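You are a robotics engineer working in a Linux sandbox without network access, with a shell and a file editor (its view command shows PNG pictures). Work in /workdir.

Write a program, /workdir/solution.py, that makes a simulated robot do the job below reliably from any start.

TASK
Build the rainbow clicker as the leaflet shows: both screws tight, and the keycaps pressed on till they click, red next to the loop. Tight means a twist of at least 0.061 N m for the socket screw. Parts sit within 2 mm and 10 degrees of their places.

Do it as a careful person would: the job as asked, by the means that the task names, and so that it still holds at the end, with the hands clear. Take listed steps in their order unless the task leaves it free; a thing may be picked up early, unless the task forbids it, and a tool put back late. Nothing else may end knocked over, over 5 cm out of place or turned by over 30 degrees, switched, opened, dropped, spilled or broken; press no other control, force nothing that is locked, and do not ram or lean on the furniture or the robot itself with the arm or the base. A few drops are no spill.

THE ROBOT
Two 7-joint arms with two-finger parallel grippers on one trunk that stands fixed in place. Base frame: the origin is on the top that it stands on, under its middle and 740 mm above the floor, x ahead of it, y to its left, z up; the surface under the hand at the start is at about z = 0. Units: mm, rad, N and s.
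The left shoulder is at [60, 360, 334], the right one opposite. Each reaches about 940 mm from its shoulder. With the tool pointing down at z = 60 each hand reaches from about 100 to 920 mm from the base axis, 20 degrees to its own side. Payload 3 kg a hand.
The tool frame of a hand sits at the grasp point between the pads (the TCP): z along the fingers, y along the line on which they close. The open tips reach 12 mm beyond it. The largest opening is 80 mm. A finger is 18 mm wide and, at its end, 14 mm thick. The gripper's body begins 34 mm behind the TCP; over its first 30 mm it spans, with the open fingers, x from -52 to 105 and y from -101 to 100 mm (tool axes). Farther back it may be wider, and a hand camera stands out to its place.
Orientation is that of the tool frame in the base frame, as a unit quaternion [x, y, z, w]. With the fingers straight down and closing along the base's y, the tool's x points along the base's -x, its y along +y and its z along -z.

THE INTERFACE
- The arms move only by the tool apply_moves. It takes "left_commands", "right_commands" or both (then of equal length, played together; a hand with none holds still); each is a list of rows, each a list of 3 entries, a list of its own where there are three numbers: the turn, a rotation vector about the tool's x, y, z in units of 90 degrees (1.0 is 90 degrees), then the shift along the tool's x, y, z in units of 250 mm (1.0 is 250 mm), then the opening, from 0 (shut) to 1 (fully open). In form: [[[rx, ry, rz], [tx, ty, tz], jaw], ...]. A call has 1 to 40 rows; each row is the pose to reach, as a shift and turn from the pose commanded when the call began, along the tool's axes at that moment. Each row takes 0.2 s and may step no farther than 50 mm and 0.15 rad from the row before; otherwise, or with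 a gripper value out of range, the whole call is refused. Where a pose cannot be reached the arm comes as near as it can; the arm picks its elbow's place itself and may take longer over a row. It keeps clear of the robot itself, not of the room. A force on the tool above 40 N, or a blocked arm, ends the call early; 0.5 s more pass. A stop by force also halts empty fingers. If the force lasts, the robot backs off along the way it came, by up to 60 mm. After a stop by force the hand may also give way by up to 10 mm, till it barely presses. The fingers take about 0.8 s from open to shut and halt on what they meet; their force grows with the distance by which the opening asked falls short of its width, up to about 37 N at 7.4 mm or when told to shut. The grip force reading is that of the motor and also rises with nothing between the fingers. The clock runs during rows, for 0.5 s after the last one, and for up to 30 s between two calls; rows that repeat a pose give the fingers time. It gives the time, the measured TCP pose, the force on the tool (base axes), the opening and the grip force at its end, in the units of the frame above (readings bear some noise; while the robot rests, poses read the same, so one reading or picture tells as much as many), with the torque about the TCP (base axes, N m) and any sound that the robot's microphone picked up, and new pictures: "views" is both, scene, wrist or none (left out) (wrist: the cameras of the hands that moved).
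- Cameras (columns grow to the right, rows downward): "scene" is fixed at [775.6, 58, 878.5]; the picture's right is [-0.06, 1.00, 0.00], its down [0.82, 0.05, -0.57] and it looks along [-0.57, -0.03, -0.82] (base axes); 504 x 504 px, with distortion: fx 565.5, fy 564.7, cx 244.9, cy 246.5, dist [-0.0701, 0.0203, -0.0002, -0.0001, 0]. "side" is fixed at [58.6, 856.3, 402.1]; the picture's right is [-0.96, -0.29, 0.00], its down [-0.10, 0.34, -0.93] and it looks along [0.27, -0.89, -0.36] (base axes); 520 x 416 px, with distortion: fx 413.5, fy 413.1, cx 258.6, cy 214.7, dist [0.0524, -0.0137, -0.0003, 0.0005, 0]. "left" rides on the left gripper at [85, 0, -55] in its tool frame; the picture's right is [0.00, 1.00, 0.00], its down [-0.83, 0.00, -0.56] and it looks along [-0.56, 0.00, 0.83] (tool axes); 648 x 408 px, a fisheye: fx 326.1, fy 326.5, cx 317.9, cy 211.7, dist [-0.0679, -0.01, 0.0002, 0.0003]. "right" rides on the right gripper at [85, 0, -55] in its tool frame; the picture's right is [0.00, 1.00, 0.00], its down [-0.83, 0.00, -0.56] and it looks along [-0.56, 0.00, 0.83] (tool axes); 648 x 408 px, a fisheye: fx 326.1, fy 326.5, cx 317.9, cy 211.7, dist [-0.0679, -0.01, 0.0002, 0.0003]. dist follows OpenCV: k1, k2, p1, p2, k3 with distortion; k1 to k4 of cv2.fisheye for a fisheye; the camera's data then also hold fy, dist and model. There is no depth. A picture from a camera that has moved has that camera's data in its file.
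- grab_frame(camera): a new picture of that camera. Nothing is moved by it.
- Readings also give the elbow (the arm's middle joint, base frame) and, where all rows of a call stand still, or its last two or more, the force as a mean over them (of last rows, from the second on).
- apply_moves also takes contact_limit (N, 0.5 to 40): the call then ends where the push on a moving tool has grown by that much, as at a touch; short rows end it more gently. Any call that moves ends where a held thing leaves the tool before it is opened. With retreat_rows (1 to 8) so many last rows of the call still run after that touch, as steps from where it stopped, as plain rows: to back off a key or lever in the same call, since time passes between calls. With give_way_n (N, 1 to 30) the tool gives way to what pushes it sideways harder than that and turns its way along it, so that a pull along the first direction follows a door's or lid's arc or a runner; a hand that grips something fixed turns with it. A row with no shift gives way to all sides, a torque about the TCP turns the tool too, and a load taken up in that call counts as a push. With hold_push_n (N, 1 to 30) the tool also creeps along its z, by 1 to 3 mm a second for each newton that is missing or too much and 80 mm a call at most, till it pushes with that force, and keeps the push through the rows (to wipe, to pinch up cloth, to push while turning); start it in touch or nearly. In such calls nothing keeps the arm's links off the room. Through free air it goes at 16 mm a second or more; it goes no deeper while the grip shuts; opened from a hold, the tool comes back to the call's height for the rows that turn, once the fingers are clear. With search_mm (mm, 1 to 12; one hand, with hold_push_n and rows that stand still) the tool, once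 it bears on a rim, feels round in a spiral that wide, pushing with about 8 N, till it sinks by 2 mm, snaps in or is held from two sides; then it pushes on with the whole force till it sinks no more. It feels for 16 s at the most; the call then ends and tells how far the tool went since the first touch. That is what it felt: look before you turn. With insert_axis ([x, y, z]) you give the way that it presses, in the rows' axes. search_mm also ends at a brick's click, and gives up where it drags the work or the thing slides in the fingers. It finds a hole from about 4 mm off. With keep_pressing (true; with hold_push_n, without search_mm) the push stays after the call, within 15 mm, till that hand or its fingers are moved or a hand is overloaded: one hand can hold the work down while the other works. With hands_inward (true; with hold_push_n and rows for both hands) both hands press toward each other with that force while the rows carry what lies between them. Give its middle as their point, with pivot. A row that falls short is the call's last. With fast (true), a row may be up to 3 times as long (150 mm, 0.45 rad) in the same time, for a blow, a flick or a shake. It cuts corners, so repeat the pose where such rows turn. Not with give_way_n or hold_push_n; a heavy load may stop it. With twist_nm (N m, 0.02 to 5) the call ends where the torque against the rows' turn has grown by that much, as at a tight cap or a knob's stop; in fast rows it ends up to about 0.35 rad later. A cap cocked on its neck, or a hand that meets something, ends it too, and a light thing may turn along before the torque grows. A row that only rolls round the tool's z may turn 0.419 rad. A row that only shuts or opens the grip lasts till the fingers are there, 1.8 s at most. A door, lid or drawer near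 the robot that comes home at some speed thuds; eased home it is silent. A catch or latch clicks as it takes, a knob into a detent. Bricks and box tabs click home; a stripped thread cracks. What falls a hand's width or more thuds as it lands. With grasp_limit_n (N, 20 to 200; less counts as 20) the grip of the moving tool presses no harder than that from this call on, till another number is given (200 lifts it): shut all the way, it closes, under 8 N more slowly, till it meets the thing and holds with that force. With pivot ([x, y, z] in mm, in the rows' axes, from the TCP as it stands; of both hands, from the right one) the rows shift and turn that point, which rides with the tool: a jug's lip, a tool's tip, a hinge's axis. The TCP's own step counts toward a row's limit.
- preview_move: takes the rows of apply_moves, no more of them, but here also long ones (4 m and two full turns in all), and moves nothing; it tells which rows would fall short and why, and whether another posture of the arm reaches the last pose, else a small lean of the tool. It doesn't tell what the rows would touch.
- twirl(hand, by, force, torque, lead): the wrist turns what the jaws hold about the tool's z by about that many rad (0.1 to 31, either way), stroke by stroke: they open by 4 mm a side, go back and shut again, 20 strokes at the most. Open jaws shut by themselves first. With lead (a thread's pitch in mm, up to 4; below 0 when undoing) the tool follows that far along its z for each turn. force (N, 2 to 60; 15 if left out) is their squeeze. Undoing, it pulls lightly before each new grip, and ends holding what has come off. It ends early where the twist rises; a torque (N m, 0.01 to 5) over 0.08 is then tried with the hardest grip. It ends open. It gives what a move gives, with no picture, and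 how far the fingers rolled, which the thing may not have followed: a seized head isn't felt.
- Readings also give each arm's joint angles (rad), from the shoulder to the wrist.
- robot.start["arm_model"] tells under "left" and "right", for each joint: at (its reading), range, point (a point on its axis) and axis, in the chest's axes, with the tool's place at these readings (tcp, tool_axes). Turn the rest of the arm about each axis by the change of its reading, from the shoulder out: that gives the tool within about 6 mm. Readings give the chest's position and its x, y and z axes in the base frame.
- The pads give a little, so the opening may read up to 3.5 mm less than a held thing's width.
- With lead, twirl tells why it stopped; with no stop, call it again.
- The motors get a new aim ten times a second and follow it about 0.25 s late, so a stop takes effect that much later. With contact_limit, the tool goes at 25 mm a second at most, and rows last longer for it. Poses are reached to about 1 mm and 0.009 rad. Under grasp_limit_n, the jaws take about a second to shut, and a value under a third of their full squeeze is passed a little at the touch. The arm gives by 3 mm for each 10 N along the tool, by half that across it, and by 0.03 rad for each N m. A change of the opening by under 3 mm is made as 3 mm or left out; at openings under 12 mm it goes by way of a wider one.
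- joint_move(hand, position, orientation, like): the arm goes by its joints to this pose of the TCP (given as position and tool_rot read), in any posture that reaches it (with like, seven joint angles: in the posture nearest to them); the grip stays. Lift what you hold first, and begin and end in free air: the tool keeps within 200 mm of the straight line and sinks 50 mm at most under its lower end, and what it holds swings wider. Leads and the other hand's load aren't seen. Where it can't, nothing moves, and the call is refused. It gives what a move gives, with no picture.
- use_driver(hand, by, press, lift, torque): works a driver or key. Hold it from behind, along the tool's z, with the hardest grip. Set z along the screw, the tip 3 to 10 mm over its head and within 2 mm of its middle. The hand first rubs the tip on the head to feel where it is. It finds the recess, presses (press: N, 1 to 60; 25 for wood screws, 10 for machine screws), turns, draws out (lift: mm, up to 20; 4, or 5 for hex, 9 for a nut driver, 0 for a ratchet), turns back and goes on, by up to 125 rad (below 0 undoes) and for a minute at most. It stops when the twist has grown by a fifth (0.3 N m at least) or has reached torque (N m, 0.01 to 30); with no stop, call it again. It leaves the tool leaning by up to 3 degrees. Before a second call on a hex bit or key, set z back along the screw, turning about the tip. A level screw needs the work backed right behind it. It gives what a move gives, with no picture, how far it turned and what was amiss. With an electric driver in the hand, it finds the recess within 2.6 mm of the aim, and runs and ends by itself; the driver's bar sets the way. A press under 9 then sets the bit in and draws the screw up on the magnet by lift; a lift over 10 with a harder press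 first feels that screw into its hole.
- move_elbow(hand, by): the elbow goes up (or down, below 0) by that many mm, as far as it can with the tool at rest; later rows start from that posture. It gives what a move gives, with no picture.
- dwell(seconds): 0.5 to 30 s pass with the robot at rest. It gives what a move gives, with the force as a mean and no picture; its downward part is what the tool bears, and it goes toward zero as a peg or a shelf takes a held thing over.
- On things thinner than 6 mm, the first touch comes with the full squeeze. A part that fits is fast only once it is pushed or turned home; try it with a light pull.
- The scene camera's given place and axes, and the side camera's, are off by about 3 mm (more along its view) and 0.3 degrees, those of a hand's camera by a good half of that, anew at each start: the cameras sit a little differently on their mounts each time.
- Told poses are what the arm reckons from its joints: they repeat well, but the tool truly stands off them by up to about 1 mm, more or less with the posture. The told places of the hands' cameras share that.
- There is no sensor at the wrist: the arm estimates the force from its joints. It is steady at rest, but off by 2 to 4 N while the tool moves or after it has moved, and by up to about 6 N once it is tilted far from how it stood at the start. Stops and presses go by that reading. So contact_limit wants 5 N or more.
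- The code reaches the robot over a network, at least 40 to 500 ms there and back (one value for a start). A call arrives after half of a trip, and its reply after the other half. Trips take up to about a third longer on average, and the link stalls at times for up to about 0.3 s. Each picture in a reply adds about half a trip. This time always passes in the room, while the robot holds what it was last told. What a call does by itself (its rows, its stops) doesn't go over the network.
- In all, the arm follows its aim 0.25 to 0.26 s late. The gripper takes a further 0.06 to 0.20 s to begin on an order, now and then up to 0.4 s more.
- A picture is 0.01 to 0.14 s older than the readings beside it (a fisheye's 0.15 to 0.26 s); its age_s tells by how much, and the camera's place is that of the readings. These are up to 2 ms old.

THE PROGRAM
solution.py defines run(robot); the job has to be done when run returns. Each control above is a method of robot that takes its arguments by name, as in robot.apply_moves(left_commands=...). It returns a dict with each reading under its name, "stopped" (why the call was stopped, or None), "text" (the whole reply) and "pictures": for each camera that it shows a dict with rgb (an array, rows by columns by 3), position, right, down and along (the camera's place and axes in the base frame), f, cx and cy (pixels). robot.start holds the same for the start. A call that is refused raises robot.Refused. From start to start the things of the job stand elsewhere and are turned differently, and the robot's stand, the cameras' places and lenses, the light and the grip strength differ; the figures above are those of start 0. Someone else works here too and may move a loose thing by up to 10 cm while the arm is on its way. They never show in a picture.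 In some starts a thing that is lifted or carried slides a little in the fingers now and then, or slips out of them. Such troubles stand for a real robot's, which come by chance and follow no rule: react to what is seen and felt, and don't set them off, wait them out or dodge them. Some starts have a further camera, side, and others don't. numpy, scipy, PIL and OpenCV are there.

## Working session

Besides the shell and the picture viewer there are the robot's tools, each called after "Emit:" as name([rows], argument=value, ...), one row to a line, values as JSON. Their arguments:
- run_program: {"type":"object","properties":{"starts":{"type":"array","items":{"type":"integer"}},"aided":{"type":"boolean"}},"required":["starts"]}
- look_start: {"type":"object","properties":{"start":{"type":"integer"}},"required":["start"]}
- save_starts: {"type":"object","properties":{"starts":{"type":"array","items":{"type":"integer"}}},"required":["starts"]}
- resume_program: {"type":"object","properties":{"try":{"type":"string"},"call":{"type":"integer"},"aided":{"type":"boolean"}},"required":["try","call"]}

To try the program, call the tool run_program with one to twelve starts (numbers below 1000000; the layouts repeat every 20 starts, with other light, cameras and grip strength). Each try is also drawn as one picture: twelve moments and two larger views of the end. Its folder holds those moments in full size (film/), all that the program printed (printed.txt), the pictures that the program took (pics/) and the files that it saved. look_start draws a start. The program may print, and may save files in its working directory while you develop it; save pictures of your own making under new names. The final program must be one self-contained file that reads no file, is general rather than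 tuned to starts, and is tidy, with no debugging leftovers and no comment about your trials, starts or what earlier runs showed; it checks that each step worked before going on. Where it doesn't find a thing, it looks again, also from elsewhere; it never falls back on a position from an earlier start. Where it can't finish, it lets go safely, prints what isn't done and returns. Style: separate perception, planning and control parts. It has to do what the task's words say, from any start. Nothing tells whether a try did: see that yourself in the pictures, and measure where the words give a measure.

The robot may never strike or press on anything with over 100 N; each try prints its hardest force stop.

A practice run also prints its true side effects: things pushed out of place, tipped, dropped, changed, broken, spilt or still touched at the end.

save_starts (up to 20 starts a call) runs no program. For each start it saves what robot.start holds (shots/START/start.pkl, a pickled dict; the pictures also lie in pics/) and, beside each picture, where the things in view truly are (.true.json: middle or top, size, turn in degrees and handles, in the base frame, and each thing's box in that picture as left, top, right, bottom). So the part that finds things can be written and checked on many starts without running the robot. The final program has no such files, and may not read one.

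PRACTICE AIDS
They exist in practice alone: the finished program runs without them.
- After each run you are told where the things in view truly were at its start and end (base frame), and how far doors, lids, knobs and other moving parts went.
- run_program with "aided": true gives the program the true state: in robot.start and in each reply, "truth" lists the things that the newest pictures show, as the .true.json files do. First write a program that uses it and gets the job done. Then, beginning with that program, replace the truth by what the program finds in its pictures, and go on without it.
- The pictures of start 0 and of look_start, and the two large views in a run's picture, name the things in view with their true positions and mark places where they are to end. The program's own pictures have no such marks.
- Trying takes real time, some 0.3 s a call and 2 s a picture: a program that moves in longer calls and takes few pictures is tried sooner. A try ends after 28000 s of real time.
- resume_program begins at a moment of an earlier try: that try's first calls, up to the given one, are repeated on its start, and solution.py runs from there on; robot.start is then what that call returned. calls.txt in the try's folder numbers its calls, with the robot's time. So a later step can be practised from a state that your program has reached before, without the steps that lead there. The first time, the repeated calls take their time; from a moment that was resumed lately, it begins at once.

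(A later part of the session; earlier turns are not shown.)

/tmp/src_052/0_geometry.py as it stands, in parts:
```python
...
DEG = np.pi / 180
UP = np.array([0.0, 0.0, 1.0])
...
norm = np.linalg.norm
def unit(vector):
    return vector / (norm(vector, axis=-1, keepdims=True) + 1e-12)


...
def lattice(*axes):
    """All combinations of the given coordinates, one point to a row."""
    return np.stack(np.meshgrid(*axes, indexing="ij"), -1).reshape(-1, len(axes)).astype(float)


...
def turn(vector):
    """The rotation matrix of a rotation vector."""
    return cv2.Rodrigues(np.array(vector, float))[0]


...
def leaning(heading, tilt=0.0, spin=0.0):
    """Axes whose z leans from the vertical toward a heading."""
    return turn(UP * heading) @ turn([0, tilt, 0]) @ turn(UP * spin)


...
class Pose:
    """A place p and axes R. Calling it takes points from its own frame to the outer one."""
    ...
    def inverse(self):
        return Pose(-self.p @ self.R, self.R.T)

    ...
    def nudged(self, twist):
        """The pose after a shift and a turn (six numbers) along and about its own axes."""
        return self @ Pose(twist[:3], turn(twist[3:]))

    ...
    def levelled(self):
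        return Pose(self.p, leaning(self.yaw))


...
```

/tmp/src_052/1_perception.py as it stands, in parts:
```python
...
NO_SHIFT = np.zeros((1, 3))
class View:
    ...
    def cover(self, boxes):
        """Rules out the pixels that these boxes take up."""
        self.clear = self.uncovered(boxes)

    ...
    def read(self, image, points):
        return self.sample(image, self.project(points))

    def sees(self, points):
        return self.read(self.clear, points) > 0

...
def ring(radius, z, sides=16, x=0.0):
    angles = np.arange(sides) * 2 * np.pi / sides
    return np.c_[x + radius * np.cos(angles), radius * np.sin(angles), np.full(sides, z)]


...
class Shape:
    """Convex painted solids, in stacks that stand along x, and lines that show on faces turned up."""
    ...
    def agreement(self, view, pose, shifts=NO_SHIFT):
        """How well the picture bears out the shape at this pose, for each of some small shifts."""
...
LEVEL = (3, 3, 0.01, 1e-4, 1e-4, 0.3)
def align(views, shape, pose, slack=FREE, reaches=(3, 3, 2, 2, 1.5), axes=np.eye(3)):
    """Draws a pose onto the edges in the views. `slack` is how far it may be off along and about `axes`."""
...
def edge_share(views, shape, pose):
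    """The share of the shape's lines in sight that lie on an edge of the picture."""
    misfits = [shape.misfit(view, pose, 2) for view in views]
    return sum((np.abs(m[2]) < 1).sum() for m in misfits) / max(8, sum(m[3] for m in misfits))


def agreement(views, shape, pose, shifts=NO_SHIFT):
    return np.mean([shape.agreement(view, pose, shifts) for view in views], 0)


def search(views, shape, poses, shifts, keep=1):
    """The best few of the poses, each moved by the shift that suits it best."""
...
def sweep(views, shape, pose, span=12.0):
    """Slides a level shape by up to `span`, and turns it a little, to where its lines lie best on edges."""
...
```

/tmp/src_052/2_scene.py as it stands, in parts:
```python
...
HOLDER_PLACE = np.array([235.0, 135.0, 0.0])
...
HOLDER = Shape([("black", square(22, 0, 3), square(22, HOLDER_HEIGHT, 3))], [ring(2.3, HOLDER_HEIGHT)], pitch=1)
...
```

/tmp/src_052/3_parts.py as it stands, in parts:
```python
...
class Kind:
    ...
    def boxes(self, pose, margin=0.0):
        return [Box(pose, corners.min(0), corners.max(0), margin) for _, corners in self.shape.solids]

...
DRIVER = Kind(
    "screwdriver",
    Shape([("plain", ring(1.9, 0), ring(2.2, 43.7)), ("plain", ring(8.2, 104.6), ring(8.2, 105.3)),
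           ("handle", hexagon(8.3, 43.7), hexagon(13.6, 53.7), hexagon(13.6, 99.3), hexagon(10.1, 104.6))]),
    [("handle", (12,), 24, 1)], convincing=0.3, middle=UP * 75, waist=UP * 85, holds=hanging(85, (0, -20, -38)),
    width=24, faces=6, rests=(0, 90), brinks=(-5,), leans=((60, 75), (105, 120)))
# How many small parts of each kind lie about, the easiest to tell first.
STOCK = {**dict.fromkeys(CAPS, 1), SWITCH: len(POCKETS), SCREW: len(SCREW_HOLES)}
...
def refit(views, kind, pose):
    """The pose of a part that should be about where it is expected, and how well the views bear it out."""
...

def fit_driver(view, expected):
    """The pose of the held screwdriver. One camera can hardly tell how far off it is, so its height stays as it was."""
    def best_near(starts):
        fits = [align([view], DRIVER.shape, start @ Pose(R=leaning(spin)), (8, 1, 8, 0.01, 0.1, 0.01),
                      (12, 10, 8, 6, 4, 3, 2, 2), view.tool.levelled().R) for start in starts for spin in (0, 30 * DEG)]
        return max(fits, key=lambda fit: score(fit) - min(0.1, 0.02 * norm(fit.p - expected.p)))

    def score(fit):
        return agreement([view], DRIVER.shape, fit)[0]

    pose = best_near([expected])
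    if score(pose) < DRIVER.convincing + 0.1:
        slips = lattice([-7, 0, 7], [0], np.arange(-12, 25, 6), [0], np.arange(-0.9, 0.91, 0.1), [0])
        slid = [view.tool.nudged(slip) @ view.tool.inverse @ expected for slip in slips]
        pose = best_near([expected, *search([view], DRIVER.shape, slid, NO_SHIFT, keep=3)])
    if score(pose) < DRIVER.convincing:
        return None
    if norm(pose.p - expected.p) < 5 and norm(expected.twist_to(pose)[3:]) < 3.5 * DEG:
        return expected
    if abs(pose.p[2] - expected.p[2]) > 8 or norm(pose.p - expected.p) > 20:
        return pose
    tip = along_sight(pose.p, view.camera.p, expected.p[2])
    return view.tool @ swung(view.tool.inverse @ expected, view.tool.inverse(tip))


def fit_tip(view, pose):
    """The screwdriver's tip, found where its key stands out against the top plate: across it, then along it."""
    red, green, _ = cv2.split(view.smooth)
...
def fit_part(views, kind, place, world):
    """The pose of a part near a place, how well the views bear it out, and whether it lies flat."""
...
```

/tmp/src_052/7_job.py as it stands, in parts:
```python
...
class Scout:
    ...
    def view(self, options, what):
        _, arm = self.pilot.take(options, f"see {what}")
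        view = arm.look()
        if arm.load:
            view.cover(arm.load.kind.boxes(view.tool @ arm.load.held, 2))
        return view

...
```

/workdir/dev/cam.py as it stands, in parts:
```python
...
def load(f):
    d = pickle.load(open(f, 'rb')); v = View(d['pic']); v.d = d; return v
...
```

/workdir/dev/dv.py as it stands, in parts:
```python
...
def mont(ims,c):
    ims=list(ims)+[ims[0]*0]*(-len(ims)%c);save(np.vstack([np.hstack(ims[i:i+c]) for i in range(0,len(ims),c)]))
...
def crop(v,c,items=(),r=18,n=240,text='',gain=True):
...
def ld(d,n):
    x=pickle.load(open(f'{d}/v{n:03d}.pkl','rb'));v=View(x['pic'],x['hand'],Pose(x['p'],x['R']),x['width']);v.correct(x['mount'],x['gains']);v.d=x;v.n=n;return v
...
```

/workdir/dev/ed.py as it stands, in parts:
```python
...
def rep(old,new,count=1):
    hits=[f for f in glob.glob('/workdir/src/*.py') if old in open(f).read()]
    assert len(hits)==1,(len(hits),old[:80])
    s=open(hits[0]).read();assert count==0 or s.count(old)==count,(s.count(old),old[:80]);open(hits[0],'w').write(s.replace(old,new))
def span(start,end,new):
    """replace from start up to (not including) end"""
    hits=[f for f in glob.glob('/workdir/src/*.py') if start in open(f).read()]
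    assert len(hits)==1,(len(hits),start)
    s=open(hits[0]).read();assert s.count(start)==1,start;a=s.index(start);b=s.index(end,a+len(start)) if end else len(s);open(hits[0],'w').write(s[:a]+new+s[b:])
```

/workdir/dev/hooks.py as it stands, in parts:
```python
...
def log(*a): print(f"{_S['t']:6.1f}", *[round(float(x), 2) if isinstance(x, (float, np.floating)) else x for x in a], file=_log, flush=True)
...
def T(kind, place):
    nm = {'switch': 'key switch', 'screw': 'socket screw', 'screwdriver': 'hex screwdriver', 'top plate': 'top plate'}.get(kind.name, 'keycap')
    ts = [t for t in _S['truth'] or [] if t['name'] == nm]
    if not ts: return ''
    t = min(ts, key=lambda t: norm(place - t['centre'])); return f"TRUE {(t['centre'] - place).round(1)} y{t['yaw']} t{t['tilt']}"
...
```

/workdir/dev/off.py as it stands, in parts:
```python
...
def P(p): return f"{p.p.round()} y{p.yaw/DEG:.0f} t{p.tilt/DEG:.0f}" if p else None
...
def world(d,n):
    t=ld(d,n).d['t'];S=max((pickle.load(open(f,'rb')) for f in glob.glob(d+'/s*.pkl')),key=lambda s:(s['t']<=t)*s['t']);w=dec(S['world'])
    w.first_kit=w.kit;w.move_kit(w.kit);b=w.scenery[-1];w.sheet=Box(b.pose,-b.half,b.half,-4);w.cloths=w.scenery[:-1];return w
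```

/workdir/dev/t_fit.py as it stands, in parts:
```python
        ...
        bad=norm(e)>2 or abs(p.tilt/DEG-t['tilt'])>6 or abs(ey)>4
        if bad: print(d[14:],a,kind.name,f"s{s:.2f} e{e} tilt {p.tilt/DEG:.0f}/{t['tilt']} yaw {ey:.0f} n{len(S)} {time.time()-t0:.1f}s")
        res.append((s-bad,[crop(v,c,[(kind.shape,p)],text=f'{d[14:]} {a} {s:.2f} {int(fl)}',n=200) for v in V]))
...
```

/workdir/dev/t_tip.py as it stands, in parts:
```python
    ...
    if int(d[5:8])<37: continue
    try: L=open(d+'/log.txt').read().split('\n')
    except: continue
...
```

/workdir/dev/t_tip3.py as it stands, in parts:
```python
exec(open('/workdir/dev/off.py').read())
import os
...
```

View /workdir/pics/a.png

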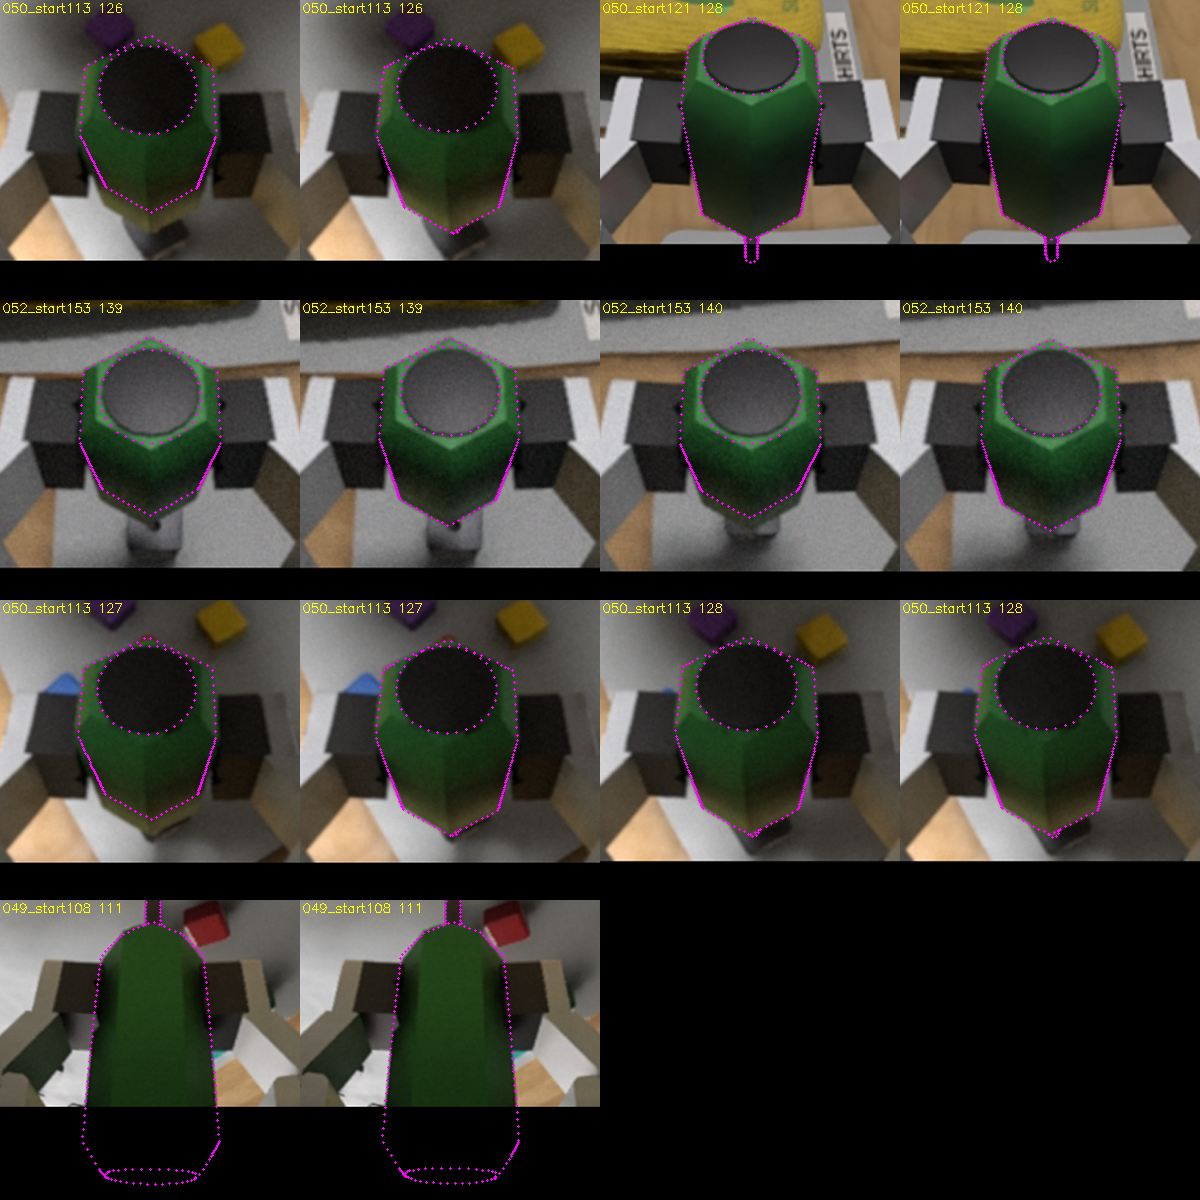

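```bash
cd /workdir && cat > /tmp/e.py <<'E'
import sys; sys.path.insert(0,'dev')
from ed import *
rep('''    width=24, faces=6, rests=(0, 90), brinks=(-5,), leans=((60, 75), (105, 120)))
''','''    width=24, faces=6, rests=(0, 90), brinks=(-5,), leans=((60, 75), (105, 120, 135)))
BARE_DRIVER = Shape([("plain", corners) for _, corners in DRIVER.shape.solids])
''')
span('def fit_driver(view, expected):','    if norm(pose.p - expected.p) < 5 and','''def fit_driver(view, expected):
    """The pose of the held screwdriver.

    Seen end on, its handle mirrors the table, so only its edges tell how it leans. Seen from the side, one camera
    can hardly tell how far off it is, so its height stays as it was.
    """
    def best_near(starts):
        fits = [draw(DRIVER.shape, start @ Pose(R=leaning(spin)), reaches=(12, 10, 8, 6, 4, 3, 2, 2))
                for start in starts for spin in (0, 30 * DEG)]
        return max(fits, key=lambda fit: score(fit) - min(0.1, 0.02 * norm(fit.p - expected.p)))

    def score(fit):
        return agreement([view], DRIVER.shape, fit)[0]

    draw = partial(align, [view], slack=(8, 1, 8, 0.01, 0.1, 0.01), axes=view.tool.levelled().R)
    pose = best_near([expected])
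    if score(pose) < DRIVER.convincing + 0.1:
        slips = lattice([-7, 0, 7], [0], np.arange(-12, 25, 6), [0], np.arange(-0.9, 0.91, 0.1), [0])
        slid = [view.tool.nudged(slip) @ view.tool.inverse @ expected for slip in slips]
        pose = best_near([expected, *search([view], DRIVER.shape, slid, NO_SHIFT, keep=3)])
    if score(pose) < DRIVER.convincing:
        return None
    if unit(view.camera.p - pose(DRIVER.middle)) @ pose.R[:, 2] > 0.8:
        butt = Pose(pose(UP * 100), view.tool.R)
        leans = [butt.nudged([0, 0, 0, 0, lean, 0]) @ butt.inverse @ pose for lean in np.arange(-0.15, 0.16, 0.05)]
        return max([pose] + [draw(BARE_DRIVER, start, reaches=(3, 3, 2, 2)) for start in leans], key=score)
''')
E
cat dev/ed.py; python /tmp/e.py; grep -n -A8 "return max(\[pose\] + \[draw" src/3_parts.py
cat > /tmp/a.py <<'E'
exec(open('dev/off.py').read())
import re
for d in sorted(glob.glob('runs/05[02]_start*')):
    L=open(d+'/log.txt').read().split('\n')
    ts=[float(l.split()[0]) for l in L if 'take see the screwdriver' in l]
    V=[]
    for f in sorted(glob.glob(d+'/v*.pkl'))[60:]:
        x=pickle.load(open(f,'rb'))
        if any(0<x['t']-t<1.6 for t in ts): V.append(ld(d,int(f[-7:-4])))
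    i=0
    while i+1<len(V):
        vs=V[i:i+2]; h=Pose(*vs[0].d['kit'])@Pose(HOLDER_PLACE)
        if not all(v.sees(h(UP*75)) and norm(v.camera.p-h(UP*75))<200 for v in vs) or vs[1].n!=vs[0].n+1: i+=1; continue
        i+=2
        t=[t for v in vs for t in v.d['truth'] if t['name']=='hex screwdriver']
        p,s=refit(vs,DRIVER,h)
        if s>0.37:
            for v in vs: v.cover(DRIVER.boxes(p,0.5))
        seen=align(vs,HOLDER,sweep(vs,HOLDER,h,9),LEVEL)
        print(d[5:],vs[0].n,f's{s:.2f}',(p(UP*18)-seen.p)[:2].round(1),'holder',(seen.p-h.p)[:2].round(1),f'ag{agreement(vs,HOLDER,seen)[0]:.2f} es{edge_share(vs,HOLDER,seen):.2f}',t and ((t[0]['centre']-seen.p)[:2].round(1),t[0]['tilt']))
E
timeout 550 python /tmp/a.py | sed 's/array//; s/  */ /g'
```

```text
import glob
def rep(old,new,count=1):
    hits=[f for f in glob.glob('/workdir/src/*.py') if old in open(f).read()]
    assert len(hits)==1,(len(hits),old[:80])
    s=open(hits[0]).read();assert count==0 or s.count(old)==count,(s.count(old),old[:80]);open(hits[0],'w').write(s.replace(old,new))
def span(start,end,new):
    """replace from start up to (not including) end"""
    hits=[f for f in glob.glob('/workdir/src/*.py') if start in open(f).read()]
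    assert len(hits)==1,(len(hits),start)
    s=open(hits[0]).read();assert s.count(start)==1,start;a=s.index(start);b=s.index(end,a+len(start)) if end else len(s);open(hits[0],'w').write(s[:a]+new+s[b:])
245:        return max([pose] + [draw(BARE_DRIVER, start, reaches=(3, 3, 2, 2)) for start in leans], key=score)
246-    if norm(pose.p - expected.p) < 5 and norm(expected.twist_to(pose)[3:]) < 3.5 * DEG:
247-        return expected
248-    if abs(pose.p[2] - expected.p[2]) > 8 or norm(pose.p - expected.p) > 20:
249-        return pose
250-    tip = along_sight(pose.p, view.camera.p, expected.p[2])
251-    return view.tool @ swung(view.tool.inverse @ expected, view.tool.inverse(tip))
252-
253-
050_start112 379 s0.80 [-0.5 0.6] holder [ 0.5 -0.3] ag0.30 es0.77 (([2.4, 1.2]), 3)
050_start113 108 s0.70 [-0.6 -1. ] holder [0.8 1.2] ag0.36 es0.75 (([1.4, 0.3]), 3)
050_start113 116 s0.58 [-0.6 -1.3] holder [1.1 1.6] ag0.21 es0.42 (([ 0.1, -0. ]), 2)
050_start113 121 s-0.52 [-1.6 -1.3] holder [1. 0.9] ag0.03 es0.53 []
050_start113 130 s0.57 [-0.2 -0.8] holder [-0.3 1.1] ag0.22 es0.63 (([-0.4, -0.5]), 0)
050_start113 174 s0.73 [ 0.6 -0.3] holder [-1.1 0.8] ag0.35 es0.61 (([ 0.3, -0.3]), 0)
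050_start116 110 s0.77 [0.3 0.1] holder [-0.3 -0. ] ag0.37 es0.88 (([0.1, 0.3]), 0)
050_start116 113 s-0.55 [-3.1 2.3] holder [ 2.5 -1.4] ag-0.56 es0.00 (([-73.7, 221.7]), 3)
050_start116 127 s-0.61 [2.9 5.6] holder [-2.9 -5.6] ag-0.59 es0.00 (([-68.3, 225.9]), 3)
050_start116 133 s-0.58 [ 0.7 10.6] holder [ -2.6 -10.2] ag-0.57 es0.02 (([-68.6, 230.5]), 3)
050_start116 147 s-0.59 [-8.9 -1.1] holder [8.9 1.1] ag-0.59 es0.00 (([-96.1, 234.2]), 2)
050_start116 153 s-0.57 [3.8 4. ] holder [-3.9 -4.5] ag-0.58 es0.00 []
050_start116 167 s-0.53 [ 10.1 -10.8] holder [-10.1 9.3] ag-0.58 es0.00 (([-77.1, 226. ]), 2)
050_start116 172 s-0.50 [-5.1 6.9] holder [ 3.7 -6.8] ag-0.58 es0.01 (([-94.9, 243.1]), 3)
050_start116 180 s-0.58 [-6.6 9.3] holder [ 7.6 -8.9] ag-0.57 es0.00 (([-157.8, 226.2]), 3)
050_start116 185 s-0.58 [ 0. 10.5] holder [ -0. -10.5] ag-0.59 es0.02 []
050_start116 190 s-0.53 [-8.5 2.9] holder [ 8.5 -2.9] ag-0.56 es0.00 []
050_start116 195 s-0.58 [-2. -5.5] holder [1. 5.5] ag-0.58 es0.02 (([-153.2, 214.8]), 3)
050_start116 205 s-0.44 [-11.2 11.1] holder [ 10.7 -10.3] ag-0.51 es0.00 (([19.1, 40.6]), 90)
050_start116 208 s-0.47 [-9.5 0.2] holder [ 9.5 -0.2] ag-0.52 es0.09 (([20.3, 30.5]), 90)
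050_start116 210 s-0.54 [-9.4 10.2] holder [ 9.2 -10.3] ag-0.55 es0.00 (([20.6, 40.6]), 90)
050_start116 212 s-0.49 [-8.8 4.1] holder [10.1 -3.9] ag-0.53 es0.08 (([19.7, 34.2]), 90)
050_start116 215 s-0.55 [-9.3 -8.4] holder [10.9 7.9] ag-0.45 es0.07 (([18.9, 22.4]), 90)
050_start116 220 s-0.46 [-7.5 5.9] holder [ 7.5 -5.9] ag-0.54 es0.07 (([22.3, 36.2]), 90)
050_start116 222 s-0.60 [-8.5 8.9] holder [10.6 -8.5] ag-0.56 es0.00 (([19.2, 38.8]), 90)
050_start116 224 s-0.63 [-7.9 7.9] holder [ 8.3 -8.5] ag-0.54 es0.02 (([21.5, 38.8]), 90)
050_start116 235 s-0.62 [-1.1 8. ] holder [ 1.1 -8. ] ag-0.56 es0.08 (([28.7, 38.3]), 90)
050_start116 241 s-0.56 [-8.3 -0.2] holder [8.5 0.6] ag-0.52 es0.00 (([21.3, 29.7]), 90)
050_start116 255 s-0.54 [-2.2 -4.6] holder [2.2 4.6] ag-0.50 es0.06 (([27.6, 25.6]), 90)
050_start116 259 s-0.54 [ -5.2 -10.1] holder [ 5.2 10.1] ag-0.56 es0.04 (([24.6, 20.2]), 90)
050_start116 262 s-0.40 [-3.8 -1.3] holder [3.3 0.9] ag-0.51 es0.08 (([26.5, 29.4]), 90)
050_start116 267 s-0.51 [-8.9 -9.5] holder [ 8.3 10.7] ag-0.54 es0.03 (([21.5, 19.6]), 90)
050_start116 269 s-0.56 [ -1.7 -10.3] holder [ 1.7 10.3] ag-0.52 es0.06 (([28.1, 20. ]), 90)
050_start116 279 s-0.60 [ -0.8 -11. ] holder [ 0.8 11. ] ag-0.58 es0.02 (([29. , 19.3]), 90)
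050_start116 283 s-0.39 [-11.2 -5.2] holder [11.4 3.9] ag-0.46 es0.06 (([18.4, 26.4]), 90)
050_start116 288 s-0.57 [-9.9 4.4] holder [ 8.8 -5.9] ag-0.57 es0.01 []
050_start116 293 s-0.57 [ 7.2 -2.5] holder [-8.5 1.9] ag-0.55 es0.00 (([-137.7, -132.6]), 90)
050_start118 86 s0.72 [0.4 0.2] holder [-0.6 0.3] ag0.53 es0.87 (([0.7, 0.2]), 0)
050_start118 92 s0.72 [ 0.1 -0.4] holder [-0.6 0.5] ag0.63 es0.85 (([-0.2, -1.1]), 2)
050_start118 95 s0.73 [-0.1 -0.2] holder [-0.4 0.2] ag0.52 es0.93 (([-1.5, 0.3]), 3)
050_start118 101 s0.72 [-0. -0.6] holder [-0. 0.3] ag0.51 es0.73 (([ 0.2, -0.8]), 0)
050_start118 150 s0.78 [ 0.8 -0.9] holder [-0.8 0.3] ag0.45 es0.94 (([ 1. , -0.9]), 0)
050_start120 84 s0.69 [-0.5 -0.2] holder [ 0.1 -0.1] ag0.44 es0.78 (([-0.8, 0.7]), 0)
050_start120 92 s0.69 [ 0.2 -0. ] holder [0. 0.6] ag0.63 es0.69 (([-1.7, -0.1]), 2)
050_start120 129 s0.58 [2.1 0.5] holder [-2.4 -0.3] ag0.39 es0.93 (([ 0.7, -1.2]), 2)
050_start121 103 s0.73 [0.4 0.2] holder [-0.1 -0.2] ag0.53 es0.71 (([-0.4, 0.3]), 0)
050_start121 108 s0.79 [ 0.6 -0.5] holder [0.4 0.1] ag0.41 es0.85 (([0.2, 1. ]), 2)
050_start121 111 s-0.48 [-0.3 0.4] holder [0.5 0.1] ag0.23 es0.75 (([ 48.1, 109.9]), 90)
050_start121 123 s-0.41 [-0.2 0.3] holder [0.3 0.2] ag0.42 es0.70 (([ 48.2, 109.9]), 90)
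050_start121 129 s0.73 [-0.5 -1.3] holder [0.1 0.7] ag0.53 es0.70 (([-0.5, 0.4]), 0)
050_start121 137 s-0.51 [-0.3 -0.2] holder [0.9 0.5] ag0.28 es0.76 (([130.7, 69.6]), 90)
050_start121 145 s0.70 [-0.4 -0.4] holder [0.7 0.4] ag0.37 es0.70 (([-1.1, -0.3]), 0)
050_start121 198 s0.62 [-0.2 -0.9] holder [0.3 0.6] ag0.46 es0.95 (([ 0.2, -0.5]), 0)
050_start123 76 s0.74 [0.3 0.2] holder [-0.5 0.4] ag0.38 es0.86 (([ 0.3, -0.7]), 0)
050_start123 84 s0.74 [0.4 0.2] holder [0.3 0.1] ag0.60 es0.81 (([ 0.5, -0.4]), 0)
050_start123 92 s0.71 [0.1 0.2] holder [0.5 0.2] ag0.62 es0.86 (([0.3, 0.5]), 0)
050_start123 100 s0.71 [-0.9 0. ] holder [0.6 0.4] ag0.62 es0.82 (([ 0.1, -0.7]), 0)
050_start123 107 s-0.38 [-0.4 -0.7] holder [0.2 0.6] ag0.34 es0.82 (([-47.5, -7.8]), 107)
050_start123 109 s-0.61 [0.1 0.3] holder [0.1 0.1] ag0.52 es0.81 (([-47.3, -7.3]), 107)
050_start123 111 s-0.51 [-0.7 -0.2] holder [0.2 0.1] ag0.24 es0.62 (([-47.4, -7.4]), 107)
050_start123 113 s-0.53 [0.2 0.9] holder [ 0.5 -0. ] ag0.74 es0.84 (([-47.8, -7.2]), 107)
050_start123 115 s-0.42 [-0.3 -1.2] holder [0. 0.6] ag0.23 es0.58 (([-47.3, -7.9]), 107)
050_start123 117 s-0.50 [-0.8 -0.8] holder [0.2 0.5] ag0.74 es0.80 (([-47.4, -7.8]), 107)
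050_start123 124 s-0.26 [ 0. -1.] holder [-0.1 0.3] ag0.15 es0.73 (([-47.1, -7.6]), 107)
050_start123 130 s-0.49 [ 0.8 -0.8] holder [0.1 0.5] ag0.22 es0.78 []
050_start123 136 s0.73 [-0.6 0.1] holder [0.7 0.1] ag0.49 es0.89 (([-1.9, -1.4]), 2)
050_start123 144 s0.69 [-0.8 0.1] holder [0.3 0.4] ag0.43 es0.83 (([0.5, 1.3]), 2)
050_start123 150 s0.67 [ 0. -0.8] holder [0.5 0.3] ag0.41 es0.80 (([0.2, 0.5]), 1)
050_start123 206 s0.72 [ 1.3 -0.8] holder [-1.5 1. ] ag0.62 es0.99 (([0.3, 1.7]), 1)
050_start124 80 s0.67 [-0. 0.4] holder [ 0.1 -0.6] ag0.55 es0.75 (([1.1, 1. ]), 0)
050_start124 87 s-0.55 [-0.5 -0.5] holder [0.8 0.3] ag0.28 es0.86 (([-73.6, 125.1]), 90)
050_start124 99 s0.75 [-1.7 -0.2] holder [1.1 0.6] ag0.62 es0.88 (([-0.9, 1.8]), 3)
050_start124 105 s0.76 [-1. 0.2] holder [1.4 0.3] ag0.53 es0.88 (([-2.3, 2.1]), 3)
050_start124 142 s0.71 [-0. -0.3] holder [0.3 0.4] ag0.48 es0.77 (([1.9, 0. ]), 0)
050_start125 94 s0.69 [-0.2 -0.2] holder [0.1 0.3] ag0.45 es0.55 (([ 0.6, -0.5]), 0)
050_start125 102 s0.72 [0.7 0. ] holder [-0.5 0.1] ag0.45 es0.73 (([ 1.2, -0.3]), 0)
050_start125 147 s0.49 [ 0.6 -0.3] holder [-0.8 0.4] ag0.36 es0.89 (([ 1.5, -0.6]), 0)
050_start127 101 s0.65 [-0.1 0.2] holder [ 0.4 -0.2] ag0.38 es0.39 (([-0.6, 0.4]), 0)
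050_start127 104 s0.59 [-0.3 1.6] holder [-0. -1.1] ag0.27 es0.52 (([-1.2, 0.3]), 2)
050_start127 114 s0.62 [-0.8 -0.6] holder [0.5 0.6] ag0.66 es0.63 (([-0.8, -1.4]), 3)
050_start127 164 s0.63 [-1.4 -0.3] holder [0.7 0.3] ag0.34 es0.87 (([-1. , -1.1]), 3)
050_start129 83 s0.59 [-0.3 -0.9] holder [0.3 0.5] ag0.31 es0.72 (([-0.5, 0.5]), 0)
050_start129 95 s0.69 [-0.1 -1.4] holder [-0.2 1.4] ag0.46 es0.63 (([ 1. , -0.4]), 0)
050_start131 75 s0.70 [ 0.5 -0.2] holder [-0.1 0.4] ag0.28 es0.68 (([ 0.2, -0.1]), 0)
050_start131 87 s0.68 [-1.1 -0.2] holder [0.6 0.1] ag0.53 es0.73 (([-1.4, 1.2]), 1)
052_start112 187 s0.77 [-0.8 -0.8] holder [0.7 0.4] ag0.43 es0.79 (([1.2, 1.2]), 3)
052_start112 193 s0.75 [-0.4 -1. ] holder [-0.1 1.1] ag0.36 es0.67 (([ 2. , -1.6]), 3)
052_start112 225 s0.79 [-0.6 -0.1] holder [0.2 0.4] ag0.32 es1.00 (([1.8, 0.1]), 3)
052_start142 88 s0.73 [0.4 0.3] holder [-0.1 -0.1] ag0.49 es0.69 (([0.6, 0.3]), 0)
052_start142 94 s0.71 [-0.2 -0. ] holder [ 0.1 -0.2] ag0.50 es0.67 (([1.4, 0.4]), 1)
052_start142 100 s0.73 [-1. 0.3] holder [ 0.8 -0.6] ag0.28 es0.59 (([-0.3, 0.8]), 0)
052_start143 78 s0.68 [ 0. -0.2] holder [0.5 0.2] ag0.66 es0.57 (([-0.1, 0.8]), 0)
052_start143 84 s0.69 [-0.9 -0.1] holder [ 0.9 -0.1] ag0.59 es0.94 (([0.5, 1.1]), 0)
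052_start143 90 s0.71 [-1.5 -0.8] holder [1.1 1.3] ag0.55 es0.80 (([ 0.3, -1.3]), 2)
052_start143 138 s0.75 [-1. 0.4] holder [ 1. -0.3] ag0.45 es0.96 (([ 0.5, -0.7]), 2)
052_start146 74 s0.69 [0.1 0.3] holder [-0.3 -0.2] ag0.54 es0.83 (([0. , 0.2]), 0)
052_start146 82 s0.64 [-0. 1.2] holder [ 0.2 -1. ] ag0.53 es0.69 (([ 1.5, -1. ]), 2)
052_start146 120 s0.80 [-1.4 -0.2] holder [1.1 0. ] ag0.38 es0.84 (([ 1.7, -1.1]), 2)
052_start148 84 s0.72 [-0.2 -0.5] holder [0.2 0.1] ag0.47 es0.78 (([ 0.1, -1.1]), 0)
052_start148 92 s0.70 [ 0.6 -0.4] holder [-0.1 0.7] ag0.55 es0.91 (([-0.6, -0.7]), 0)
052_start148 140 s0.82 [-0.6 0. ] holder [ 1.1 -0.4] ag0.56 es0.93 (([ 0.1, -0.6]), 0)
052_start150 302 s0.70 [-0.2 -0.2] holder [0.2 0.3] ag0.39 es0.79 (([-0.3, -0.2]), 0)
052_start150 310 s0.66 [-1. -0.4] holder [0.4 0.6] ag0.63 es0.84 (([ 0.5, -0.5]), 0)
052_start150 421 s0.55 [-0.3 -0.1] holder [0.5 0. ] ag0.30 es0.65 (([ 0.4, -0.3]), 0)
052_start153 113 s0.68 [0.2 0.3] holder [ 0.1 -0. ] ag0.34 es0.70 (([ 1.3, -0.9]), 3)
052_start153 123 s0.70 [-0.2 -0.4] holder [-0.5 0.4] ag0.34 es0.68 (([-0.1, -0.3]), 0)
052_start153 129 s0.69 [ 0.2 -0.2] holder [ 0.3 -0. ] ag0.28 es0.65 (([-1.9, 1.1]), 3)
052_start153 134 s-0.51 [0.8 0.3] holder [-0.4 -0.7] ag0.01 es0.52 []
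052_start153 141 s0.47 [-0.1 0.5] holder [-0.2 -0.3] ag0.26 es0.68 (([0.6, 9.4]), 10)
052_start153 185 s-0.21 [0.2 0.7] holder [ 0.3 -1.4] ag0.20 es0.59 (([ 5.1, -99.5]), 129)
052_start153 187 s-0.40 [-0.1 1.3] holder [ 0.1 -1.4] ag0.72 es0.71 (([ 5.3, -99.6]), 129)
052_start153 189 s-0.49 [ 0.4 -0.1] holder [-0. -0.6] ag0.53 es0.89 (([ 5.4, -100.4]), 129)
052_start153 194 s-0.29 [0. 1.1] holder [-0.1 -0.7] ag0.09 es0.56 (([ 5.6, -100.3]), 129)
052_start153 196 s-0.43 [0.5 0.5] holder [ 0.5 -1.2] ag0.68 es0.66 (([ 4.9, -99.7]), 129)
052_start153 198 s-0.52 [0.4 1.4] holder [ 0.4 -0.8] ag0.52 es0.67 (([ 5. , -100.2]), 129)
052_start153 200 s-0.46 [-0.8 0.7] holder [ 0.3 -1.3] ag0.67 es0.74 (([ 5.2, -99.7]), 129)
052_start153 202 s-0.51 [-0.8 0.9] holder [ 0.6 -1.2] ag0.17 es0.46 (([ 4.9, -99.8]), 129)
052_start153 212 s-0.45 [-0.8 2.3] holder [ 0.4 -1.3] ag0.18 es0.61 (([ 5. , -99.6]), 129)
052_start153 218 s-0.36 [-0.2 0.7] holder [ 0.1 -0.6] ag0.23 es0.75 (([ 5.3, -100.3]), 129)
052_start153 220 s-0.24 [0.5 0.5] holder [ 0.3 -1.3] ag0.27 es0.65 (([ 5.1, -99.6]), 129)
052_start153 222 s-0.45 [-0.3 0.6] holder [-0.2 -0.8] ag0.57 es0.68 (([ 5.6, -100.2]), 129)
052_start153 224 s-0.21 [0.6 0.5] holder [-0. -0.5] ag0.37 es0.69 (([ 5.4, -100.4]), 129)
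052_start153 236 s-0.46 [0.3 0.8] holder [ 0.2 -1. ] ag0.20 es0.78 (([ 5.2, -99.9]), 129)
052_start153 242 s-0.38 [-0.9 -0.6] holder [ 0. -0.7] ag0.20 es0.70 (([ 5.4, -100.3]), 129)
052_start153 256 s-0.36 [0.4 0.4] holder [-0.1 -0.4] ag0.26 es0.81 (([ 5.5, -100.5]), 129)
052_start153 262 s-0.30 [-1.1 0.7] holder [ 0. -1.] ag0.16 es0.73 (([ 5.4, -99.9]), 129)
052_start153 264 s-0.53 [-0.4 2.1] holder [ 0.5 -1.1] ag0.34 es0.68 (([ 5. , -99.8]), 129)
052_start153 266 s-0.47 [-0.1 1.1] holder [ 0.5 -0.9] ag0.31 es0.66 (([ 4.9, -100. ]), 129)
052_start153 268 s-0.42 [0.4 0.3] holder [ 0. -1.] ag0.45 es0.70 (([ 5.4, -99.9]), 129)
052_start153 271 s-0.31 [-0.9 0.6] holder [ 0.2 -1.2] ag0.25 es0.57 (([ 5.2, -99.7]), 129)
052_start153 278 s-0.44 [-0.4 1. ] holder [ 0.2 -1.2] ag0.49 es0.59 (([ 5.2, -99.7]), 129)
052_start153 280 s-0.22 [-0.6 1.4] holder [ 0.1 -0.8] ag0.22 es0.81 (([ 5.3, -100.1]), 129)
052_start153 282 s-0.30 [0.1 1. ] holder [-0. -0.8] ag0.55 es0.74 (([ 5.4, -100.1]), 129)
052_start153 296 s-0.27 [ 0.8 -0. ] holder [-0. -0.6] ag0.50 es0.83 (([ 5.4, -100.3]), 129)
052_start153 302 s-0.46 [0.5 2.4] holder [ 0.4 -1. ] ag0.49 es0.86 (([ 5. , -99.9]), 129)
052_start153 316 s-0.45 [-1.2 0.9] holder [ 0.4 -1. ] ag0.26 es0.82 (([ 5., -100.]), 129)
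052_start153 318 s-0.37 [0.3 0.2] holder [ 0.5 -1. ] ag0.66 es0.70 (([ 4.9, -99.9]), 129)
052_start153 320 s-0.52 [-0.7 -0. ] holder [ 0.2 -0.8] ag0.58 es0.74 (([ 5.3, -100.2]), 129)
052_start153 324 s-0.48 [-0.8 1.4] holder [ 0.1 -1. ] ag0.14 es0.73 (([ 5.3, -99.9]), 129)
052_start153 338 s-0.38 [-1. 0.3] holder [ 0.4 -0.9] ag0.47 es0.73 (([ 5.1, -100. ]), 129)
052_start154 76 s0.69 [-0.4 0.3] holder [0.1 0.2] ag0.57 es0.89 (([-0.5, 0.2]), 0)
052_start154 84 s0.74 [-0.3 0.4] holder [ 0.1 -0.1] ag0.68 es0.97 (([ 0.4, -0.4]), 1)
052_start154 133 s0.65 [1.9 1.5] holder [-2. -1.4] ag0.51 es0.99 (([ 0.6, -0.4]), 0)
052_start155 81 s0.74 [0.2 0. ] holder [0.1 0.2] ag0.50 es0.73 (([ 0.4, -0.2]), 0)
052_start155 89 s0.75 [ 0.1 -0.4] holder [0.2 0.2] ag0.47 es0.78 (([-1.7, 0.9]), 3)
052_start157 118 s0.70 [0.1 0.6] holder [ 0.2 -0.1] ag0.57 es0.89 (([0.3, 0.6]), 0)
052_start157 150 s0.63 [-1. 1.1] holder [ 0.5 -1. ] ag0.38 es0.93 (([-0. , 1.5]), 0)
052_start158 101 s0.74 [-0.4 -0.4] holder [0.8 0.6] ag0.60 es0.83 (([ 1.6, -0.5]), 3)
052_start158 107 s0.68 [-0.2 -0.5] holder [1.1 0.3] ag0.57 es0.82 (([0.2, 1.8]), 1)
052_start158 115 s0.75 [-0.5 -0.7] holder [1.3 1. ] ag0.54 es0.85 (([ 1.1, -0.9]), 1)
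052_start158 177 s0.76 [-0.6 -0.6] holder [0.7 0.7] ag0.48 es0.85 (([ 0.6, -0.6]), 0)
052_start159 81 s0.73 [ 0.7 -0.3] holder [-0.4 0.6] ag0.37 es0.56 (([ 1. , -0.2]), 0)
052_start159 89 s0.70 [-0. -0.] holder [0.3 0.3] ag0.44 es0.72 (([ 1.3, -0.9]), 3)
052_start159 136 s0.73 [ 0.7 -1. ] holder [-0.6 0.9] ag0.40 es0.93 (([ 2.1, -1.5]), 3)
```

```bash
cd /workdir && awk '$1>2700' runs/052_start153/log.txt | grep "fit screwdriver" | cut -c1-150 | head -8; cat > /tmp/a.py <<'E'
exec(open('dev/off.py').read())
for d,n in [('052_start153',141),('052_start153',129),('050_start125',147),('052_start150',421),('050_start113',130),('050_start127',104)]:
    d='runs/'+d; vs=[ld(d,n),ld(d,n+1)]; h=Pose(*vs[0].d['kit'])@Pose(HOLDER_PLACE)
    p,s=refit(vs,DRIVER,h)
    mid=Pose(p(DRIVER.middle))
    c=[mid@Pose(R=turn(l))@mid.inverse@p for l in ring(0.2,0,8)]
    q=max((align(vs,DRIVER.shape,x,(3,3,0.01,0.1,0.1,0.3)) for x in search(vs,DRIVER.shape,c,NO_SHIFT,keep=2)),key=lambda q:agreement(vs,DRIVER.shape,q)[0])
    f=align(vs,DRIVER.shape,p,(3,3,0.01,0.1,0.1,0.3),(8,6,4,3,2,2))
    print(n,P(p),round(s,2),'|',P(q),agreement(vs,DRIVER.shape,q),'|',P(f),agreement(vs,DRIVER.shape,f))
d='runs/052_start153'; w=world(d,200)
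for n in range(185,345):
    v=ld(d,n)
    if v.tool.p[2]>250: print(n,v.hand[0],end=' ')
E
python /tmp/a.py
```

```text
2764.9   fit screwdriver [187, 188] [ 415.09 -567.44   55.32] y-126.4 t119.5 s0.25 False TRUE [ 2.8 -7.4  7.6] y59.0 t129
2770.8   fit screwdriver [187, 188, 189] [ 415.11 -569.95   56.86] y-97.6 t120.5 s0.20 False TRUE [ 2.9 -4.4  6.8] y59.0 t129
2777.2   fit screwdriver [187, 188, 189, 190] [ 412.82 -572.77   55.72] y-94.3 t119.6 s0.17 False TRUE [ 4.4 -2.   7.2] y59.0 t129
2790.4   fit screwdriver [191, 192] [ 411.76 -569.12   56.18] y-150.6 t120.1 s0.17 False TRUE [ 5.6 -5.4  7.2] y59.0 t129
2795.7   fit screwdriver [191, 192, 193] [ 411.58 -569.11   56.18] y-152.1 t119.9 s0.13 False TRUE [ 5.5 -5.5  7.1] y59.0 t129
2816.2   fit screwdriver [196, 197] [ 410.43 -573.8    55.49] y-145.3 t119.3 s0.23 False TRUE [ 7.2 -1.1  7.3] y59.0 t129
2825.6   fit screwdriver [196, 197, 198] [ 412.03 -569.1    58.  ] y-144.2 t121.6 s0.24 False TRUE [ 5.5 -4.7  6.6] y59.0 t129
2831.9   fit screwdriver [196, 197, 198, 199] [ 412.3  -573.67   56.55] y-93.5 t120.4 s0.21 False TRUE [ 5.2 -0.7  7.1] y59.0 t129
141 [ 411. -428.    6.] y-72 t1 0.47 | [ 412. -412.    7.] y-73 t11 [0.32] | [ 412. -425.    6.] y-71 t1 [0.52]
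129 [ 413. -429.    6.] y-90 t4 0.69 | [ 403. -419.    6.] y-86 t8 [0.35] | [ 412. -428.    6.] y-91 t3 [0.69]
147 [ 379. -198.    6.] y-94 t0 0.49 | [ 369. -190.    7.] y-95 t9 [0.25] | [ 376. -197.    6.] y-95 t2 [0.57]
421 [ 399. -197.    8.] y-87 t0 0.55 | [ 391. -185.    9.] y-85 t10 [0.23] | [ 397. -195.    8.] y-87 t2 [0.59]
130 [ 409. -428.    2.] y-74 t0 0.57 | [ 418. -437.    3.] y-78 t10 [0.32] | [ 409. -428.    2.] y-69 t0 [0.63]
104 [ 366. -209.   -0.] y-109 t2 0.59 | [ 357. -202.    1.] y-109 t9 [0.3] | [ 366. -210.   -0.] y-101 t2 [0.62]
204 r 205 r 206 r 207 r 208 l 209 l 210 l 211 l 228 r 229 r 230 r 231 r 232 l 233 l 234 l 235 l 248 l 249 l 250 l 251 l 252 r 253 r 254 r 255 r 288 r 289 r 290 r 291 r 292 l 293 l 294 l 295 l 308 r 309 r 310 r 311 r 312 l 313 l 314 l 315 l 330 l 331 l 332 l 333 l 334 r 335 r 336 r 337 r Traceback (most recent call last):
  File "/tmp/a.py", line 12, in <module>
    v=ld(d,n)
  File "<string>", line 24, in ld
FileNotFoundError: [Errno 2] No such file or directory: 'runs/052_start153/v341.pkl'
```

```bash
cd /workdir && cat > /tmp/a.py <<'E'
exec(open('dev/off.py').read())
d='runs/052_start153';n=141
vs=[ld(d,n),ld(d,n+1)]; h=Pose(*vs[0].d['kit'])@Pose(HOLDER_PLACE)
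p,s=refit(vs,DRIVER,h)
mid=Pose(p(DRIVER.middle))
c=[mid@Pose(R=turn(l))@mid.inverse@p for l in ring(0.2,0,8)]
q=max((align(vs,DRIVER.shape,x@Pose(R=leaning(a)),(3,3,0.01,0.1,0.1,0.3),(8,6,4,3,2,2)) for x in c for a in (0,0.5)),key=lambda q:agreement(vs,DRIVER.shape,q)[0])
print(P(q),agreement(vs,DRIVER.shape,q))
ims=[crop(v,p(UP*60),[(DRIVER.shape,x)],r=55,n=300) for v in vs for x in (p,q)]
w=world(d,200); vs=[ld(d,k) for k in (187,188)]
r=fit_part(vs,DRIVER,np.array([417,-511,12.]),w); print(P(r[0]),r[1:],r[0](UP*52.6))
ims+=[crop(v,r[0](UP*60),[(DRIVER.shape,r[0])],r=65,n=300) for v in vs]
mont(ims,3)
E
python /tmp/a.py
```

```text
[ 412. -409.    7.] y-70 t12 [0.53]
[ 415. -572.   58.] y-97 t120 (np.float64(0.352488396757668), False) [ 414.64 -526.73   31.92]
```

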